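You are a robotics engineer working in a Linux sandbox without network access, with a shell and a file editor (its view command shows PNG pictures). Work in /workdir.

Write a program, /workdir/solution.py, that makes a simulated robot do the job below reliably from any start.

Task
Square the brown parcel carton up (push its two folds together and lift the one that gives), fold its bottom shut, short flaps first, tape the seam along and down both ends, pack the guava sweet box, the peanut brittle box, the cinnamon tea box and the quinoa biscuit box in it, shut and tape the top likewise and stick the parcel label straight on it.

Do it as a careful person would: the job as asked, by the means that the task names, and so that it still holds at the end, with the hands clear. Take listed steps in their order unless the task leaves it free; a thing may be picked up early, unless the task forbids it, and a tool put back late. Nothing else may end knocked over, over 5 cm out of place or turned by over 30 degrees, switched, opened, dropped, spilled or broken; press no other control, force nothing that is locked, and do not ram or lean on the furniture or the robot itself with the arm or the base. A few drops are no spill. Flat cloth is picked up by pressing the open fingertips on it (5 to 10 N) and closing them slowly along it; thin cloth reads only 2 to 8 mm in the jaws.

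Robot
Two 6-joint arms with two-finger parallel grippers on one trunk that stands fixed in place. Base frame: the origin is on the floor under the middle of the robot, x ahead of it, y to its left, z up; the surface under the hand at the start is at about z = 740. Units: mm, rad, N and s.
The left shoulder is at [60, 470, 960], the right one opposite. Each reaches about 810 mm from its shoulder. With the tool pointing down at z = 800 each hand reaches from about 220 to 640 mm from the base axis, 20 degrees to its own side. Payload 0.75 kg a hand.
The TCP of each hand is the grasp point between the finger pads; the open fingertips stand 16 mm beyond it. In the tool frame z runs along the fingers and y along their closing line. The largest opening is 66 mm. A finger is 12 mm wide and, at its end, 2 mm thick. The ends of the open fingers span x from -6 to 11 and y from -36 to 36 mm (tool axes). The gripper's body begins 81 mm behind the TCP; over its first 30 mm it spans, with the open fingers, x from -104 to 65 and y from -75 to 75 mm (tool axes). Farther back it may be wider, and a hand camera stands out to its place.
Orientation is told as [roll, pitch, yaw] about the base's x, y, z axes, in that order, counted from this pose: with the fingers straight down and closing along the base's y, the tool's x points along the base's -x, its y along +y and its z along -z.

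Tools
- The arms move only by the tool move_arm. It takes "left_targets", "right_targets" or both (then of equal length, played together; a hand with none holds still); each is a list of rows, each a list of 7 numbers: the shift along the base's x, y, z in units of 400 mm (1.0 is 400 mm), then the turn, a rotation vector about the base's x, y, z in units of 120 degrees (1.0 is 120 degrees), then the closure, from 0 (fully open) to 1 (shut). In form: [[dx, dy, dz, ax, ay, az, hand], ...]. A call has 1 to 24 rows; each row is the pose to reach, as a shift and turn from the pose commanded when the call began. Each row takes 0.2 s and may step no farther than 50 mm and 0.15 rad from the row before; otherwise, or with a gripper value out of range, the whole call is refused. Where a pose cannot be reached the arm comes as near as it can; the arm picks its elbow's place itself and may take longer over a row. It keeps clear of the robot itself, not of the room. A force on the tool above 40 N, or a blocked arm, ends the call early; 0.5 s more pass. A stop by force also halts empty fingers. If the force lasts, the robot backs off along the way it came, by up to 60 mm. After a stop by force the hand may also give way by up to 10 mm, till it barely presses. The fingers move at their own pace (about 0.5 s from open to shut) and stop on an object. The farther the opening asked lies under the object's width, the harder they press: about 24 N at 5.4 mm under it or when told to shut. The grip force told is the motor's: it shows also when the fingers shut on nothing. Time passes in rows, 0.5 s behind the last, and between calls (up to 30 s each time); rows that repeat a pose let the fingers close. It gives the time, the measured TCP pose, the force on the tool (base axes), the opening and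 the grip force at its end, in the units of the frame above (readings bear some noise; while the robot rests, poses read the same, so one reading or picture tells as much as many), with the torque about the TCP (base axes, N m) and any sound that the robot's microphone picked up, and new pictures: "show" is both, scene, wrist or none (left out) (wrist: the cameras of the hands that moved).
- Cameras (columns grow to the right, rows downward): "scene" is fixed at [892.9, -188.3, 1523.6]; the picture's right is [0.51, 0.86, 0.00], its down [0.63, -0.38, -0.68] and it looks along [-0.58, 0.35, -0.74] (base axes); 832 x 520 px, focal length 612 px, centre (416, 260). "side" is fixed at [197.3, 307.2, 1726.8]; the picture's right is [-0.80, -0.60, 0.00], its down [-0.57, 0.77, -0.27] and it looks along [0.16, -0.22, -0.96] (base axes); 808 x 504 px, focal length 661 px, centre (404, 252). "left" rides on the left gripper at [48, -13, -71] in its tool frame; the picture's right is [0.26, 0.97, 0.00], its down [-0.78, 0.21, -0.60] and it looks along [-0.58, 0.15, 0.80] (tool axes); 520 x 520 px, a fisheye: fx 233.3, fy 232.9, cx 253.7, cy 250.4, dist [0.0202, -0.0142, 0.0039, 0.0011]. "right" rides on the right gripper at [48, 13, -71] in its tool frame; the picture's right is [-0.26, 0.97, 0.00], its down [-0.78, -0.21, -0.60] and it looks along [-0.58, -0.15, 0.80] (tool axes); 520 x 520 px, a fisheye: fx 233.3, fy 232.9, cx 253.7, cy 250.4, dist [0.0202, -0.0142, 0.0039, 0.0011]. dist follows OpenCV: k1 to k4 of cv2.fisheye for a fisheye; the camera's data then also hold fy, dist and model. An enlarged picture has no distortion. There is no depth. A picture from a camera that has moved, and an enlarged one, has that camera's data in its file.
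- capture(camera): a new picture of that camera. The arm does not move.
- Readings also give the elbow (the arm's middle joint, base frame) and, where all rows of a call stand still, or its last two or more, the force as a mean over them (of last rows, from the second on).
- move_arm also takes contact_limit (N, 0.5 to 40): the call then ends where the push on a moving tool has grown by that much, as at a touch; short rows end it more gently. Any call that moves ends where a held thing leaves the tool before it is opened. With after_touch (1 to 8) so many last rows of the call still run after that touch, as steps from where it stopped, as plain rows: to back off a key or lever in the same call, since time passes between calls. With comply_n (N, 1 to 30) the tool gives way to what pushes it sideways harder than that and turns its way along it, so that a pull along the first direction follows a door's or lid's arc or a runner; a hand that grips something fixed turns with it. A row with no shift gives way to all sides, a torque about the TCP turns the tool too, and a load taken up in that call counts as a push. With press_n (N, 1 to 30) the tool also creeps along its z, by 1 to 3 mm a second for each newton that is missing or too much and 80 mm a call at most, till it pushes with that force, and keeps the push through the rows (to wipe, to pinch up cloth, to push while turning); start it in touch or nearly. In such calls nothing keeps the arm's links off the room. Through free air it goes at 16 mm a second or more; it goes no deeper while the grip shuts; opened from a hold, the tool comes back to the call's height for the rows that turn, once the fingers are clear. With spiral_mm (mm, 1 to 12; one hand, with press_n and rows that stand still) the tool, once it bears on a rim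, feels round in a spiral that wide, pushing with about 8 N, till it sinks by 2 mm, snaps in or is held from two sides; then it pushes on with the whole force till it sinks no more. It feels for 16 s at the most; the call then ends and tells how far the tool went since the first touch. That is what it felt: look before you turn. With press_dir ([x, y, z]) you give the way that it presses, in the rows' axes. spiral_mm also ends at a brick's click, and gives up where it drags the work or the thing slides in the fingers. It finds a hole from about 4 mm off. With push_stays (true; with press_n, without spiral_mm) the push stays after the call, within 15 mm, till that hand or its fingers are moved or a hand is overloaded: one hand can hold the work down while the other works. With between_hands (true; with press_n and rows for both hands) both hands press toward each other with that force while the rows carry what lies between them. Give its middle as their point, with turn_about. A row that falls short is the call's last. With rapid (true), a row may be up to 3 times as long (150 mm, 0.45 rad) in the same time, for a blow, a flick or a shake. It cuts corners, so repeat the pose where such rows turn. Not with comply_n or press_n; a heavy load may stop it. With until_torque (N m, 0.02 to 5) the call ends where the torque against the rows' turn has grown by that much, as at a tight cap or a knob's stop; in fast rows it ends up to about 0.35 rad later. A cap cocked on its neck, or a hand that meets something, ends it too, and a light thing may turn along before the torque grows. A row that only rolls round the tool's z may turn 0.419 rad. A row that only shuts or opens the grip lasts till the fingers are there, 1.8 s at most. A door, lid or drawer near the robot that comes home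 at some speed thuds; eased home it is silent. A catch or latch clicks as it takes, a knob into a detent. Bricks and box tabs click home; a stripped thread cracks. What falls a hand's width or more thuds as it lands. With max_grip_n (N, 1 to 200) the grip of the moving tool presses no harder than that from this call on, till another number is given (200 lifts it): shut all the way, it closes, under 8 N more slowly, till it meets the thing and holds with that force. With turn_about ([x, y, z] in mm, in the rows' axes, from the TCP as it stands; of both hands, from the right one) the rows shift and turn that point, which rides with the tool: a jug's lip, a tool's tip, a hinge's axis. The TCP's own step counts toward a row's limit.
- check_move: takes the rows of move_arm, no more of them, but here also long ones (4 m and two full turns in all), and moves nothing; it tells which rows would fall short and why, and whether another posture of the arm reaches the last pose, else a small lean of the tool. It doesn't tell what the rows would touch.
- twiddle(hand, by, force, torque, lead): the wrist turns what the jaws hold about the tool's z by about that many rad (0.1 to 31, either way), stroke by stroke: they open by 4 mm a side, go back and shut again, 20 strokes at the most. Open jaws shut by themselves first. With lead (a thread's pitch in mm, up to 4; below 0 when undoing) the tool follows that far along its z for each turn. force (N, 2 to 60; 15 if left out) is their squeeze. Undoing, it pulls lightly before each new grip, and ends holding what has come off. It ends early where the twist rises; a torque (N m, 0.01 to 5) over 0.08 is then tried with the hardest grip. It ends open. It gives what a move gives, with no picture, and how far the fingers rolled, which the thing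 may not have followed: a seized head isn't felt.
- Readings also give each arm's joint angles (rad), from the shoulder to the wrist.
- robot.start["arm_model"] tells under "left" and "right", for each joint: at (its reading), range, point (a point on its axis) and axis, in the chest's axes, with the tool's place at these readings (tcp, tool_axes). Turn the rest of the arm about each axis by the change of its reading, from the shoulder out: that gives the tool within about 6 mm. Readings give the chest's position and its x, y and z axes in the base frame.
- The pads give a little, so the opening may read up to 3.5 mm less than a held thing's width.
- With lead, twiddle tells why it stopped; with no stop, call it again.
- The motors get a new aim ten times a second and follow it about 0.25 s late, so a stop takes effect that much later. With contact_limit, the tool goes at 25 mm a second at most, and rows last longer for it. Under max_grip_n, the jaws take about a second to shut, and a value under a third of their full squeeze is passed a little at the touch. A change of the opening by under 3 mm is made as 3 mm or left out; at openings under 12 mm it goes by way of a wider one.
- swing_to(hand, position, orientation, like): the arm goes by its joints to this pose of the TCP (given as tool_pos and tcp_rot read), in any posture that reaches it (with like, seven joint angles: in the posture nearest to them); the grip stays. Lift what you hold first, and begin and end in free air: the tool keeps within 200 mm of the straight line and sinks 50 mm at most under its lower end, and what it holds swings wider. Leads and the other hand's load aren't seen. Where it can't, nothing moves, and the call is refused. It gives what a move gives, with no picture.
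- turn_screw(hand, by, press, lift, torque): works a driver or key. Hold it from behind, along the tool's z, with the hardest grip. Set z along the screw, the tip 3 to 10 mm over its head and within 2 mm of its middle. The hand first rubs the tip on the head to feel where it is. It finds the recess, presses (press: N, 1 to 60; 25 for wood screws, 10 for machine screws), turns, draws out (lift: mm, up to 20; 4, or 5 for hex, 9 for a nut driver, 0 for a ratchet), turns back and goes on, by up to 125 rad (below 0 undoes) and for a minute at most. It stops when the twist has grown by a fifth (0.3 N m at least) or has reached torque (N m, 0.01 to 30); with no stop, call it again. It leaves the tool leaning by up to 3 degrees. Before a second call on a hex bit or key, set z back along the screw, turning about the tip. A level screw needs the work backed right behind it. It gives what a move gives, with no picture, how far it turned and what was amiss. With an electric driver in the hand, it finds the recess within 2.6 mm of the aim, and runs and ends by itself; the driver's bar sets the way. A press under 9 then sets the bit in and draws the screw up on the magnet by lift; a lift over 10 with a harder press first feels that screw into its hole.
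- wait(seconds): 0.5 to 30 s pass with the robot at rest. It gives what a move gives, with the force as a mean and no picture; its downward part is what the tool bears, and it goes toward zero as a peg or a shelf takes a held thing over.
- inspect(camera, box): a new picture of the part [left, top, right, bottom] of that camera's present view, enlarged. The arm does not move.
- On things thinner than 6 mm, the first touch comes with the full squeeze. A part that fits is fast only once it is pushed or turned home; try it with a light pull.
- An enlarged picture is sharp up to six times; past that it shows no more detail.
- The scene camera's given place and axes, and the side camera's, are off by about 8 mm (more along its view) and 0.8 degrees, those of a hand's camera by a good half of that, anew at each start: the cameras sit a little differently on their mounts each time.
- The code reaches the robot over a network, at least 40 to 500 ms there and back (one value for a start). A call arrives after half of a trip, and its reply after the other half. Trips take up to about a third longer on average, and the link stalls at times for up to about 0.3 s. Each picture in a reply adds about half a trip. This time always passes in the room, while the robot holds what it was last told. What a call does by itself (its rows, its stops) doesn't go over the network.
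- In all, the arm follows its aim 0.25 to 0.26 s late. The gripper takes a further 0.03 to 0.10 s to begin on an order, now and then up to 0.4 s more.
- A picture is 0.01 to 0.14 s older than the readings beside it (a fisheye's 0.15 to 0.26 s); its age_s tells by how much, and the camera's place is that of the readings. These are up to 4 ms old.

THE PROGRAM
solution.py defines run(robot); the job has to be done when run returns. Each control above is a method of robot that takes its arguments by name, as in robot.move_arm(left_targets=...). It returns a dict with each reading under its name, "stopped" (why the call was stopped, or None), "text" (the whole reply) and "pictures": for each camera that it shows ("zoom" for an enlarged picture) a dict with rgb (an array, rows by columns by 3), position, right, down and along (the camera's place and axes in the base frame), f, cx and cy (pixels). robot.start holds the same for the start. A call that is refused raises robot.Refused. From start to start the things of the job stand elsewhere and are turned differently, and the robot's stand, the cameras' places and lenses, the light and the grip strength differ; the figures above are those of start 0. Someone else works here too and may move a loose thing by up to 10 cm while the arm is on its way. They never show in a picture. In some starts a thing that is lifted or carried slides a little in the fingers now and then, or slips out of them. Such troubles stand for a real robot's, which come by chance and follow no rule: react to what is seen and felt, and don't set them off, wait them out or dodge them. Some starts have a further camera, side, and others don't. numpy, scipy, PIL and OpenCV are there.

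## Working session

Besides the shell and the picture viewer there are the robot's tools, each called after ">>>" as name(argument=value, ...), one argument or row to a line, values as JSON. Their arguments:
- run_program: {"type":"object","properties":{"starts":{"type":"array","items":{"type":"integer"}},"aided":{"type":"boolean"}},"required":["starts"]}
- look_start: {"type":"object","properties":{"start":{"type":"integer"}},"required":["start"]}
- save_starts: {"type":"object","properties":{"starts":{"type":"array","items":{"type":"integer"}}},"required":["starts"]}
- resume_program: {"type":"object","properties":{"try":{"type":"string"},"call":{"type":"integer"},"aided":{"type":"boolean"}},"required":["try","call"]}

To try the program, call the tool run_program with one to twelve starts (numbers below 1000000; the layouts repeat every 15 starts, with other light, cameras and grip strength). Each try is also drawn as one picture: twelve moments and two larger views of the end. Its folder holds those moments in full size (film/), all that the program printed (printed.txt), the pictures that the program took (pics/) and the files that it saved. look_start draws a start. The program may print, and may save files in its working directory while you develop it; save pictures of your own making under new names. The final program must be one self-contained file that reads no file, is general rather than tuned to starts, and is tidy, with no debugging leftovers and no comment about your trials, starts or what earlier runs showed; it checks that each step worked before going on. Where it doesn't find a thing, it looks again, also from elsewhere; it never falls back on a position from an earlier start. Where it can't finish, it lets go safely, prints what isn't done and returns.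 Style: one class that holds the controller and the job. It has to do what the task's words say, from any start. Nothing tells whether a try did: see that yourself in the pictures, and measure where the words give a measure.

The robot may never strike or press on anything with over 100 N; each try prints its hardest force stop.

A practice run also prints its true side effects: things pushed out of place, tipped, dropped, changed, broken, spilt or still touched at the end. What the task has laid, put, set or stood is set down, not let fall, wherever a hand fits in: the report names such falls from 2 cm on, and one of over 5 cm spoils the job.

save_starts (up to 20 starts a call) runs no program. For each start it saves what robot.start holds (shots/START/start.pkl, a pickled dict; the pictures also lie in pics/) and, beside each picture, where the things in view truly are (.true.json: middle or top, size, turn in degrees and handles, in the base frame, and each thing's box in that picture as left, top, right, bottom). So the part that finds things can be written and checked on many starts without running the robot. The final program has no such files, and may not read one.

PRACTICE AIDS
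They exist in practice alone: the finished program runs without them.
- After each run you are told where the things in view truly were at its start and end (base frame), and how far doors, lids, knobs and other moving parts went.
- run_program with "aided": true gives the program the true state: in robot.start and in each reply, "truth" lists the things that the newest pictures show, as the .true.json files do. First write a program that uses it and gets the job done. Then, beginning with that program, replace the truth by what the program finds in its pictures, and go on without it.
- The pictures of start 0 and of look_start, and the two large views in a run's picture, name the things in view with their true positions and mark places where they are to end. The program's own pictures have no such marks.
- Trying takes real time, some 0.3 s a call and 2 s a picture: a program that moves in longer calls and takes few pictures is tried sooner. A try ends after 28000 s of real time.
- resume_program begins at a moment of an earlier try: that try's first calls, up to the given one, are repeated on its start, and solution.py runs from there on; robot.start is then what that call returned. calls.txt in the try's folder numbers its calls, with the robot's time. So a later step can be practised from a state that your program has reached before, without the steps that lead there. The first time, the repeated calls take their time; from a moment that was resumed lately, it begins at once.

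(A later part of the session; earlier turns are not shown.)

```bash
cd /workdir && cat src/40_tape.py src/60_run.py
```

```text
    # ------------------------------------------------------------------ tape

    def taped(self):
        """Looks at the seam from both ends and tells whether tape covers it and runs down both."""
        shapes = [standing_shape(self.rim, 90, 90, angle, angle) for angle in (90, LONG_REST)]
        if self.locate("carton", shapes) == 1:
            return False
        place, top, ends = self.places["carton"], [], []
        for h in HANDS:
            end = -side_of(h)
            self.watch(h, placed(place, vec(0, 70 * end, self.rim)), 270, place[2] - 90 * end, (45, 58))
            view = self.look(h)
            top.append(self.tape_shows(view, [(y, 2) for y in range(-100, 101, 10)]))
            ends.append(self.tape_shows(view, [(114 * end, -z) for z in (10, 18, 26, 34)]))
        return bool(np.any(top, axis=0).all() and np.all(ends))

    def tape_shows(self, view, spots):
        """For some spots of the seam, whether a band there is deeper in colour than the card, or glares."""
        points = np.array([[[x, y, self.rim + z] for x in range(-60, 61, 6)] for y, z in spots], float)
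        pixels = project(view, placed(self.places["carton"], points)).astype(np.float32)
        red, _, blue = cv2.remap(view["rgb"], pixels, None, cv2.INTER_LINEAR).astype(float).transpose(2, 0, 1)
        depth = np.log((red + 8) / (blue + 8))
        depth -= np.median(np.c_[depth[:, :4], depth[:, -4:]], axis=1)[:, None]
        self.bands = np.minimum(np.abs(depth[:, 8:10].mean(1)), np.abs(depth[:, 11:13].mean(1)))
        return self.bands > 0.1

    def take_gun(self):
        """Takes the gun by its handle; it droops till the handle's end rests on the gripper."""
        def path(form):
            place = self.places["gun"]
            return [Step(placed(place, GUN_GRASP + up * Z), slanted(form[1], place[2] + form[0], 0)) for up in (85, 0)]

        self.locate("gun", hands=["left"])
        forms = product((0, 4, -4, 8, -8), (42, 34, 50, 26))
        above, grasp = path(self.choose("left", path, forms, 10.0, skip=("gun",)))
        self.travel("left", [above._replace(grip=0.2), grasp])
        self.confirm("gun", ["left"])
        self.move(grasp, pace=12, dwell=2)
        self.grasp("left", "gun", 16, 27, (above, grasp))
        self.hold, self.holding["left"] = GUN_HOLD, self.holding["left"]._replace(down=unit((-0.15, 0, 1)))
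        origin, axes = gun_in_hand(self.hold)
        self.load["left"] = np.c_[origin + GUN_BALLS[:, :3] @ axes.T, GUN_BALLS[:, 3]]
        del self.things["gun"]
        self.move(above._replace(push=GUN_WEIGHT * Z), pace=12)

    def see_gun(self):
        """Sees by its red hub how the gun sits in the hand."""
        view = self.look("left")
        red, (p, R) = self.evidence(view, COLOURS["gun"]), view["tool"]
        hub = np.array([[GUN_HUB + 37.5 * heading(degrees) for degrees in range(0, 360, 15)]])

        def merit(hold):
            origin, axes = gun_in_hand(hold)
            return (self.agreement([view], [red], p + (origin + hub @ axes.T) @ R.T)
                    - 40 * np.sum(((hold - GUN_HOLD) / vec(12, 3, 4, 5)) ** 2))

        self.quality, self.hold = self.climb(merit, self.hold, vec(4, 2, 2, 2), 0.25)
        if self.quality < 2000:
            raise Trouble("the tape gun has shifted in the hand")

    def roll(self, y, z, slant, force=0.0, normal=Z):
        """The waypoint that has the gun's roller over the seam, its handle slanted to the left by some degrees."""
        origin, axes = gun_in_hand(self.hold)
        gun = turn(Y, np.interp(slant, (-24, -12), (-4, 0))) @ turn(X, -slant) @ np.stack([-Z, -Y, -X], 1)
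        return self.touch(vec(0, y, z), gun @ axes.T, GUN_WEIGHT * Z - force * normal, spot=origin + axes @ GUN_ROLLER)

    def tape(self):
        """Runs one strip from the left end over the seam to the right end. Tells whether the tape is on."""
        if self.taped():
            return True
        self.take_gun()
        self.travel("left", [self.roll(200, 70, 30), self.roll(124, -48, 85), self.roll(0, 14, 10), self.roll(-134, -46, -24)])
        self.see_gun()
        self.tape_left()
        self.tape_right()
        self.put_back("left")
        return False

    def lift_off(self):
        """The right hand, which has held the top down, lets go."""
        p = self.aimed("right")[0]
        self.move(right=[Step(p + 15 * Z, push=0 * Z), Step(p + vec(-15, -35, 55))], pace=12)

    def tape_left(self):
        """The right hand holds both flaps down; the roller runs up the left end and on to the middle."""
        hold = vec(0, -58, 2)
        down = [self.touch(hold + vec(0, back, up), slanted(lean, 90, 0), -force * Z, grip)
                for back, up, lean, force, grip in ((-20, 95, 58, 0, 0.05), (-10, 54, 60, 0, 0.05), (-8, 35, 62, 2, 0.05),
                                                    (-4, 18, 64, 4, 0.2), (0, 0, 66, 18, 0.3))]
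        self.travel("right", down)
        self.move(right=down[1], pace=15)
        self.move(right=down[2:], pace=6, dwell=2)
        if self.lag("right")[2] > 12:
            raise Trouble("the flaps do not go down")
        self.move([self.roll(175, 0, 60), self.roll(145, -46, 85)], pace=20, dwell=1)
        self.see_gun()
        backing = 4 * heading(self.places["carton"][2] + 90) - 18 * Z
        self.move([self.roll(128, -46, 85), self.roll(123, -46, 85, 7, Y)], [Step(), Step(push=backing)], pace=4, dwell=2)
        self.move(self.roll(123, 0, 85, 7, Y), pace=4, dwell=1)
        self.move([self.roll(134, 4, 85), self.roll(128, 24, 60), self.roll(102, 24, 30)], Step(push=-12 * Z), pace=12, dwell=1)
        self.move(self.roll(102, 14, 30, 6), pace=4, dwell=2)
        self.move([self.roll(70, 14, 10, 6), self.roll(18, 14, 10, 6)], pace=8, spin=0.06, dwell=1)
        self.note("carton", self.places["carton"], standing_shape(self.rim, 90, 90, 90, 90))
        self.lift_off()

    def tape_right(self):
        """The right hand holds the near flap; the roller runs on along the seam, then up the right end."""
        def twist():
            return vec(*self.reading["left_wrist_torque"]) @ self.pose("left")[1][:, 2]

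        hold, R = vec(-58, -75, 2), slanted(58, 48, 20)
        down = [self.touch(hold + vec(back, back, up), R, -force * Z, 0.7)
                for back, up, force in ((-15, 50, 0), (0, 12, 0), (0, 0, 12))]
        self.travel("right", down)
        self.move(right=down[1:], pace=7, dwell=2)
        self.move(self.roll(-102, 14, 10, 6), pace=8, dwell=2)
        self.move([self.roll(-104, 26, 5), self.roll(-135, 22, -12)], pace=8, dwell=1)
        self.see_gun()
        self.move([self.roll(-140, -13, -24), self.roll(-134, -46, -24)], pace=12, dwell=1)
        free, y = twist(), -110.0
        self.move(self.roll(y, -46, -24, 8, -Y), pace=3, dwell=1)
        for z in (-46, -46, -34, -22, -10, 0):
            y += np.clip(3.5 * (5 - (free - twist()) / 0.1), -4, 6)
            self.move(self.roll(y, z, -24, 8, -Y), pace=3, dwell=1)
        self.move([self.roll(-132, 2, -24), self.roll(-122, 30, -10)], pace=6)
        self.move([self.roll(-40, 50, 5), self.roll(120, 70, 20), self.roll(220, 70, 25)], pace=20)
        self.lift_off()

    # ------------------------------------------------------------------ the job

    def grasp(self, hand, name, least, most, origin=None, **options):
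        self.move(**{hand: Step(grip=SHUT)}, dwell=6, **options)
        if not least <= self.width(hand) <= most:
            raise Trouble(f"the {hand} hand has missed the {name}")
        self.holding[hand] = Held(name, self.width(hand), least, -self.aimed(hand)[1][2], origin)
        if origin:
            self.forget(hand)

    def release(self, hand, grip):
        self.holding.pop(hand, None)
        self.load[hand] = np.zeros((0, 4))
        self.move(**{hand: Step(grip=grip)}, dwell=3, max_grip_n=200)
        self.forget(hand)

    def lose(self, hand):
        """Notes that a thing has fallen from a hand; it is to be looked for under that hand."""
        held, self.load[hand] = self.holding.pop(hand), np.zeros((0, 4))
        self.forget(hand)
        if held.origin:
            self.note(held.name, (*self.pose(hand)[0][:2], self.places[held.name][2]), self.shapes[held.name])

    def put_back(self, hand):
        """Sets what a hand holds down where it was taken."""
        name, width, _, _, (above, grasp) = self.holding[hand]
        self.travel(hand, [above._replace(grip=None), grasp])
        self.move(**{hand: grasp._replace(p=grasp.p + Z, push=0 * Z)}, pace=6, dwell=2)
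        self.release(hand, max(OPEN, 1 - (width + 24) / 66))
        self.move(**{hand: above._replace(grip=None)}, pace=15)
        self.note(name, self.places[name], self.shapes[name])

    def make_way(self, hand):
        self.travel(hand, [Step(vec(300, -400 * side_of(hand), 1100), DOWN, None if hand in self.holding else OPEN)])

    def withdraw(self):
        """After a mishap: the hands go back the way they came, and put back what they still hold."""
        if self.has("left", "gun"):
            self.put_back("left")
        trail, self.trail = self.trail, []
        self.holding = {h: held for h, held in self.holding.items() if held.origin or held.name == "label"}
        for rows in reversed(trail):
            for h, path in rows.items():
                grips = np.minimum.accumulate([self.grip[h]] + [self.grip[h] if h in self.holding else grip
                                                                for _, grip, _ in path[::-1]])
                rows[h] = [(q, grip, push) for (q, _, push), grip in zip(path[::-1], grips[1:])]
            self.play_all({h: path + path[-1:] * 2 for h, path in rows.items()}, {})
        self.trail = []
        for h, held in list(self.holding.items()):
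            if held.origin:
                self.put_back(h)

    def until(self, step, tries):
        """Repeats a step till it tells that its work is done."""
        reason, mishaps, upset = "it does not come out right", 0, False
        while tries > 0 and mishaps < 7:
            try:
                if upset:
                    self.withdraw()
                upset = False
                if step():
                    return
                tries -= 1
            except Trouble as trouble:
                reason, mishaps, upset = str(trouble), mishaps + 1, True
                self.mishap()
        raise Trouble(reason)

    def mishap(self):
        pass

    def steps(self):
        """What has to be done, the step that does it and how often that may be taken."""
        def shut(end):
            return [(f"fold the {end}'s short flaps", self.fold_short, 6),
                    *((f"crease the {end}'s {h} flap", lambda h=h: self.crease_short(h), 3) for h in HANDS),
                    (f"fold the {end}'s long flaps", self.fold_long, 6), (f"tape the {end}", self.tape, 5)]

        return [("find the things", self.survey, 2), ("square the carton", self.square, 10),
                ("stand it bottom up", lambda: self.stand_up(tube_shape(84), INVERTED, STATION), 5), *shut("bottom"),
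                ("lay it on its side", self.tip_over, 4),
                ("stand it upright", lambda: self.stand_up(tube_shape(90, 179.0), UPRIGHT, PACKING), 5),
                *((f"pack the {name}", lambda name=name: self.pack(name), 8) for name in GOODS), *shut("top"),
                ("stick the label on", self.stick_label, 3)]

    def work(self):
        steps = self.steps()
        for done, (_, step, tries) in enumerate(steps):
            try:
                self.until(step, tries)
            except Trouble as trouble:
                print(f"Stopped, since {trouble}. Not done:", "; ".join(what for what, *_ in steps[done:]))
                break
        self.finish()

    def finish(self):
        """Lets go of what is still held and takes the hands clear."""
        for ending in (self.withdraw, lambda: self.make_way("left"), lambda: self.make_way("right")):
            with suppress(Trouble):
                ending()


def run(robot):
    ParcelPacker(robot).work()
```

```bash
cd /workdir && cat src/50_pack.py; cat dv.py
```

```text
    # ------------------------------------------------------------------ packing

    @staticmethod
    def by_box(box, form, up=0.0, aside=0 * Z, grip=None):
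        """The waypoint at which a hand holds a box: form is its lean, the end it faces and its shift from the middle."""
        lean, end, shift = form
        along, top = end * box.axes[:, 0], box.axes[:, 2]
        R = tool_axes(along * np.tan(np.radians(lean)) - top, x=along)
        return reaching(box.centre - shift * along + (box.half[2] - 20) * top + up * Z + aside, R, FINGERTIP * Z, grip=grip)

    def box_at(self, name, place):
        foot = BOARD * (distance_to(self.things["board"], placed(place, Z)) < 0)
        return level_box(placed(place, (foot + GOODS[name][2] / 2) * Z), place[2], GOODS[name])

    def taking(self, name, form, place=None):
        """The waypoints that come down on a box at its place."""
        box = self.box_at(name, self.places[name] if place is None else place)
        return [self.by_box(box, form, 60, grip=OPEN), self.by_box(box, form)]

    def box_room(self, hand, name, form, place=None):
        return self.room(hand, self.taking(name, form, place), (name, *HANDS), OPEN, True, 0)

    def slot(self, name, form):
        """The waypoints that lower a box, tilted clear of the flaps, into its quarter of the carton."""
        far, left = list(product((1, -1), (1, -1)))[list(GOODS).index(name)]
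        place, half = self.places["carton"], vec(*GOODS[name]) / 2
        M = turn(Z, place[2]) @ turn(Y, -21 * far)
        foot = placed(place, vec(19 * far, 48 * left, CARTON_FLOOR))
        box = Box(foot + M @ vec(far * half[1], 0, half[2]), M @ turn(Z, 90 * left), half)
        return [self.by_box(box, (form[0], 1, form[2]), up, out * far * heading(place[2]))
                for up, out in ((205, -10), (140, -10), (105, 5), (85, 5), (55, -4), (35, -4), (12, 0), (-1, 0))]

    def carry(self, hand, name, form, steps):
        """Takes a box and sets it down along some waypoints."""
        before, width = self.places[name], GOODS[name][1]
        self.travel(hand, self.taking(name, form))
        self.find(name, [self.look(hand)], [self.shapes[name]])
        if np.abs(self.places[name] - before).max() > 18:
            raise Trouble(f"the {name} has moved")
        box, grasp = self.box_at(name, self.places[name]), self.taking(name, form)
        self.move(**{hand: grasp}, pace=12, dwell=2)
        self.grasp(hand, name, width - 7, width + 5, grasp, max_grip_n=8)
        del self.things[name]
        ends = [box.centre + end * (box.half[0] - 20) * box.axes[:, 0] for end in (1, -1)]
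        self.load[hand] = np.c_[(ends - grasp[1].p) @ grasp[1].R, (32, 32)]
        self.move(**{hand: self.by_box(box, form, 60)}, pace=15)
        self.travel(hand, steps)
        self.move(**{hand: steps[1:-1]}, pace=12, dwell=1)
        self.move(**{hand: steps[-1]}, pace=4, dwell=2)
        self.release(hand, 1 - (width + 7) / 66)
        self.move(**{hand: [Step(steps[-1].p + 30 * Z), steps[0]]}, pace=15)

    def pack(self, name):
        """Brings a box a step nearer to its place in the carton. Tells whether it is there."""
        finder = "left" if self.places[name][1] > 20 else "right"
        if finder == "left":
            self.locate("carton")
            if not self.centred(PACKING, "left"):
                return False
        self.make_way(HANDS[finder == "left"])
        self.locate(name, hands=[finder])
        box = self.box_at(name, self.places[name])
        self.note(name, self.places[name], goods_shape(name, box.centre[2] - box.half[2] - TABLE))
        room, form = max((self.box_room("left", name, form), form) for form in PACKING_FORMS)
        if room < 5:
            self.hand_over(name)
            return False
        self.make_way("right")
        self.carry("left", name, form, self.slot(name, form))
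        self.packed.append(name)
        self.look("left")
        return True

    def hand_over(self, name):
        """The right hand sets a box down where the left one can take it."""
        spots = [vec(*spot) for spot in product((385, 410), (90, 70, 110, 50), (100, 70, 130))]
        spots = [(max(self.box_room("left", name, form, spot) for form in PACKING_FORMS), spot)
                 for spot in spots if self.free_space(name, spot, goods_shape(name, 0.0)) > 8]
        best = -np.inf, None
        for shift, lean, end in product((0, 16, -16), (0, 15, -15, 28, -28), (1, -1)):
            here = self.box_room("right", name, (lean, end, shift))
            for (fits, spot), other in product(spots, (1, -1)):
                if min(here, fits, 8) > best[0]:
                    score = min(here, fits, 8, self.box_room("right", name, (lean, other, shift), spot))
                    best = max(best, (score, ((lean, end, shift), spot, (lean, other, shift))), key=lambda t: t[0])
        if best[0] < 0:
            raise Trouble(f"neither hand can take the {name}")
        form, spot, last = best[1]
        self.make_way("left")
        self.carry("right", name, form, [self.by_box(self.box_at(name, spot), last, up) for up in (60, 12, -1)])
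        self.note(name, spot, goods_shape(name, 0.0))

    # ------------------------------------------------------------------ label

    @staticmethod
    def label_pinch(form, pitch):
        """The tool's orientation in the label's frame: form is the hand, its skew (degrees) and its upper finger."""
        return turn(Y, pitch) @ tool_axes(heading(form[1]), y=form[2] * Z)

    def label_taking(self, form):
        place = self.places["label"]
        R, spot = turn(Z, place[2]) @ self.label_pinch(form, 15), placed(place, vec(-43, 0, LABEL_HEIGHT))
        return ([reaching(spot - back * R[:, 2] + up * Z, R, grip=0.55) for back, up in ((50, 10), (25, 0), (0, 0))]
                + [reaching(spot - back * heading(place[2]) + up * Z, R) for back, up in ((10, 3), (40, 15), (45, 110))])

    def label_laying(self, form):
        way = side_of(form[0])
        return [self.touch(vec(LABEL_SPOT, way * y, z), turn(Z, 90 * way) @ self.label_pinch(form, pitch))
                for y, z, pitch in ((-27, 90, 15), (-27, 50, 15), (-35, 32, 20), (-40, 17, 26), (-43, 11, 28),
                                    (-85, 10, 28), (-130, 60, 28))]

    def take_label(self):
        """The hand that has more room for it draws the label off its feeder."""
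        def room(form):
            return min(20, self.ease(form[0], self.label_laying(form))[0],
                       self.room(form[0], self.label_taking(form), ("label", *HANDS), 0.55)) - 0.3 * abs(form[1])

        self.locate("carton")
        self.make_way("left")
        self.locate("label", hands=["right"])
        self.label_form = form = max(product(HANDS, range(-30, 31, 5), (1, -1)), key=room)
        hand, steps = form[0], self.label_taking(form)
        self.make_way(HANDS[hand == "left"])
        self.travel(hand, steps)
        self.confirm("label", [hand])
        self.move(**{hand: steps[1:3]}, pace=8, dwell=2)
        self.grasp(hand, "label", -1.0, 4.0)
        self.load[hand] = np.array([[*(self.label_pinch(form, 15).T @ vec(x, y, -0.5 * x)), 25]
                                    for x, y in product((35, 80), (-20, 20))])
        for step, pace in zip(steps[3:], (2, 5, 15)):
            self.move(**{hand: step}, pace=pace)
        self.look(hand)

    def stick_label(self):
        """One hand lays the label on the top, and lets go while the other pins it there."""
        if not any(self.has(h, "label") for h in HANDS):
            self.take_label()
        hand, steps = self.label_form[0], self.label_laying(self.label_form)
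        other = HANDS[hand == "left"]
        self.travel(hand, steps)
        self.look(hand)
        self.move(**{hand: steps[1]}, pace=12)
        self.holding.pop(hand)
        self.move(**{hand: steps[2:5]}, pace=3, dwell=2)
        self.load[hand] = np.zeros((0, 4))
        pin = self.pressing(other, vec(LABEL_SPOT, 35 * side_of(hand), 0))
        self.travel(other, pin)
        self.look(other)
        self.move(**{other: pin[1:]}, pace=6, dwell=2)
        self.release(hand, 0.8)
        self.move(**{hand: steps[5]}, pace=3)
        self.move(**{hand: steps[6]}, pace=15)
        self.move(**{other: [pin[1], pin[0]]}, pace=15)
        self.locate("carton")
        self.make_way("right")
        for x, y in product((23, -23), (45, 0, -45)):
            press = self.pressing("left", vec(LABEL_SPOT + x, y * np.sign(x), 0), 30)
            self.travel("left", press)
            self.move(press[1:], pace=6, dwell=2)
            self.move([press[1], press[0]], pace=15)
        self.locate("carton")
        return True

    def pressing(self, hand, spot, above=50.0):
        """The waypoints with which the shut fingertips press on a spot of the top."""
        def path(form):
            return [self.touch(spot + up * Z, slanted(*form), -force * Z, SHUT) for up, force in ((above, 0), (12, 0), (2, 7))]

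        forms = product((15, 35, 55, 62, 68), [side_of(hand) * way for way in (90, 75, 60)], (180, 0, 90, 270))
        return path(self.choose(hand, path, forms, skip=("carton",), grip=SHUT))
"""dev wrapper: logging, checkpoints, truth"""
import sys,time,pickle,os,glob,copy,traceback
sys.path.insert(0,'/workdir')
from job import *
np.set_printoptions(precision=1,suppress=True,linewidth=220)
DRY=bool(os.environ.get('DRY'))
NOCK=('robot','t0','T','strict')
def true_place(T,name):
    if name=='gun':
        g=T.get('red tape gun'); return g and vec(*(g['centre']+turn(Z,g['yaw'])@vec(-86.5,-17,0))[:2],g['yaw'])
    if name=='label':
        g=T.get('parcel label'); return g and vec(*g['centre'][:2],g['yaw']+90)
    if name in GOODS:
        g=T.get(name); return g and vec(*g['centre'][:2],g['yaw'])
    th=next((T[k]['now'] if 'back' not in k else 180-T[k]['now'] for k in('c left wall','c right wall','c back wall') if k in T),90); t=np.radians(th)
    s=vec(-np.cos(t),np.sin(t),0); o=vec(np.sin(t),np.cos(t),0)
    mid={'front':-75*s-2*Y,'back':75*s+2*Y,'left':110*X+2*o,'right':-110*X-2*o}; m=[];w=[]
    for k,p in mid.items():
        n='c' if k=='front' else f'c {k} wall'
        if n in T: m.append(p); w.append(T[n]['centre'])
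        for e,sg in(('top',1),('bottom',-1)):
            n=f'c {k} {e} flap'
            if n in T: m.append(p+sg*Z*(50.5 if k in('front','back') else 47)); w.append(T[n]['pivot'])
    if len(m)<3: return None
    m=np.array(m); w=np.array(w,float); R=Rotation.align_vectors(w-w.mean(0),m-m.mean(0))[0].as_matrix()
    return vec(*(w.mean(0)-R@m.mean(0))[:2],bearing(R[:,0])-90)
def angles(T):
    g=lambda k:('%.0f'%T[k]['now'] if k in T else '?')
    return f"wall {g('c left wall')}/{g('c right wall')} "+' '.join(e[0]+':'+','.join(g(f'c {w} {e} flap') for w in('left','right','front','back')) for e in('bottom','top'))
class D(ParcelPacker):
    strict=True; probe=True
    def __init__(s,robot,ck=None):
        s.t0=time.time(); s.T={}; s.ncall=0; s.stage=0; super().__init__(robot)
        if ck:
            f=ck if ck.endswith(('.ck','.pkl')) else None
            for g in ([] if f else glob.glob(f'/workdir/runs/*/{ck}*.ck')):
                r=pickle.load(open(g,'rb'))['reading']
                if np.abs(vec(*r['left_tool_pos'],*r['right_tool_pos'])-vec(*robot.start['left_tool_pos'],*robot.start['right_tool_pos'])).max()<.6 and abs(r['clock']-robot.start['clock'])<1.5: f=g
            print('resume',f); st=pickle.load(open(f,'rb')); s.__dict__.update(st[2] if f.endswith('pkl') else st); s.reading=robot.start
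    def say(s,*a): print(f'{s.ncall:4d}',*a)
    def call(s,name,**a):
        r=super().call(name,**a); s.ncall+=1
        if name!='capture': s.T={}
        for t in r.get('truth') or []: s.T[t['name'].replace('brown parcel carton','c').strip()]=t
        if r.get('stopped'): s.say('!!',r['stopped'])
        heard=[l for l in r.get('text','').split('\n') if 'heard' in l]
        if name=='move_arm':
            with open('moves.txt','a') as f:
                fr=sys._getframe(1)
                while fr.f_code.co_name in('play','play_all','move','call'): fr=fr.f_back
                print(s.ncall,fr.f_code.co_name,fr.f_lineno,*heard,end=' ',file=f)
            s.pending=[h for h in HANDS if h+'_targets' in a]
        return r
    def play(s,rows,options):
        try:
            n=super().play(rows,options)
            if s.probe and 'left' in rows and s.has('left','gun') and np.linalg.norm(s.push['left'][:2])>5 and s.push['left'][1]<0: s.pending2=1
            return n
        finally:
            with open('jl.pkl','ab') as f:
                for h in rows: pickle.dump((s.ncall,h,s.aim[h],s.slack[h],s.push[h],s.trim[h],s.joints(h),len(s.load[h]),sys._getframe(3).f_code.co_name,np.array([r[0] for r in rows[h]])),f)
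            with open('moves.txt','a') as f:
                M=turn(Z,-s.places['carton'][2]) if 'carton' in s.places else np.eye(3); o=placed(s.places.get('carton',(0,0,0)),s.rim*Z)
                for h in rows:
                    p,R=s.pose(h); print('|',h[0],M@(p+R@TIP-o),'lag',M@s.lag(h),'F',M@vec(*s.reading[h+'_wrist_force']),'w',s.width(h),end=' ',file=f)
                print(file=f)
            if s.__dict__.pop('pending2',0): s.peek('wall'); s.say('   ',*(vec(*s.T[k].get('pivot',s.T[k]['centre'])) for k in s.T if 'flap' in k and ('front' in k or 'back' in k)),s.gun_error())
    def look(s,hand):
        v=super().look(hand); v['n']=s.ncall
        ok,png=cv2.imencode('.png',v['rgb'][...,::-1])
        pickle.dump(({k:x for k,x in v.items() if k!='rgb'},png,s.state(),dict(s.T)),open(f'view{s.ncall:04d}.pkl','wb')); return v
    def peek(s,tag,save=False):
        r=s.call('capture',camera='scene'); t=true_place(s.T,'carton'); o=''
        if t is not None:
            M=turn(Z,-t[2])
            for h in HANDS: p,R=s.pose(h); o+=f' {h[0]} {M@(p+R@TIP-placed(t,s.rim*Z))}'
        s.say(tag,t,angles(s.T),o)
        if save: cv2.imwrite(f'{tag}.png',r['pictures']['scene']['rgb'][...,::-1])
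    def state(s): return {k:v for k,v in s.__dict__.items() if k not in NOCK}|{'reading':{k:v for k,v in s.reading.items() if k not in('pictures','truth')}}
    def find(s,name,views,shapes,radius=130.0):
        pickle.dump((name,[v['n'] for v in views],shapes,radius,s.state(),dict(s.T),sys._getframe(1).f_code.co_name),open(f'find{s.ncall:04d}{name[:2]}.pkl','wb'))
        old=s.places[name]; i=super().find(name,views,shapes,radius); t=true_place(s.T,name); e=''
        if t is not None: e=s.places[name]-t; e[2]=wrap(e[2],180)
        s.say(' ',sys._getframe(1).f_code.co_name[:4],name[:6],i,s.places[name],'moved',s.places[name]-old,'err',e,'q%.0f s%.0f'%(100*s.quality,100*s.share),angles(s.T) if name=='carton' and s.T else '')
        return i
    def slide(s,g): s.say('  slide',s.places['carton'],g); super().slide(g)
    def push_folds(s,a,k): s.say('  folds',s.places['carton'],a,k); super().push_folds(a,k)
    def see_gun(s):
        try: super().see_gun()
        finally: s.say('  hold',s.hold,'%.0f'%s.quality,s.gun_error())
    def tape_shows(s,view,end):
        r=super().tape_shows(view,end); s.say('  tape',r.all(),*np.round(100*s.bands).astype(int)); return r
    def gun_error(s):
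        g=s.T.get('red tape gun')
        if not g: return '?'
        p,R=s.pose('left'); o,a=gun_in_hand(s.hold); c,h=((R@a).T@(vec(*t)-p-R@o)-m for t,m in((g['centre'],vec(86.5,17,29)),(g['handles'][0],vec(0,0,29))))
        return f'handle {h} centre {c}'
    def mishap(s):
        s.say('TROUBLE',sys.exc_info()[1],[(f.name,f.lineno) for f in traceback.extract_tb(sys.exc_info()[2])][1:4])
        if s.strict and not any(k in str(sys.exc_info()[1]) for k in('moved','not give')): raise StopIteration
    def go(s,last=99):
        steps=s.steps(); what='end'
        try:
            while s.stage<min(len(steps),last):
                what,step,tries=steps[s.stage]; s.say(f'== {s.stage} {what} t={s.reading["clock"]:.0f}/{time.time()-s.t0:.0f}')
                if not DRY: pickle.dump(s.state(),open(f's{s.stage:02d}_{s.ncall}.ck','wb'))
                s.until(step,tries); s.stage+=1
            if not DRY: pickle.dump(s.state(),open(f's{s.stage:02d}_{s.ncall}.ck','wb'))
        except (Trouble,StopIteration) as e: s.say('FAILED',what,e)
        if not s.strict or s.stage==len(steps): s.finish()
        s.say('END stage',s.stage,f't={s.reading["clock"]:.0f}')
def quiet(robot,ck=None,last=99,strict=True,cls=None):
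    """runs with the log in log.txt and only its gist printed"""
    import contextlib
    with open('log.txt','w',buffering=1) as f, contextlib.redirect_stdout(f):
        try: d=(cls or D)(robot,ck); d.strict=strict; d.go(last)
        except Exception: traceback.print_exc(file=f)
    L=open('log.txt').read().split('\n'); print('\n'.join(l[:200] for l in L if any(k in l for k in('TROUBLE','FAILED','END','Error','!!'))))
```

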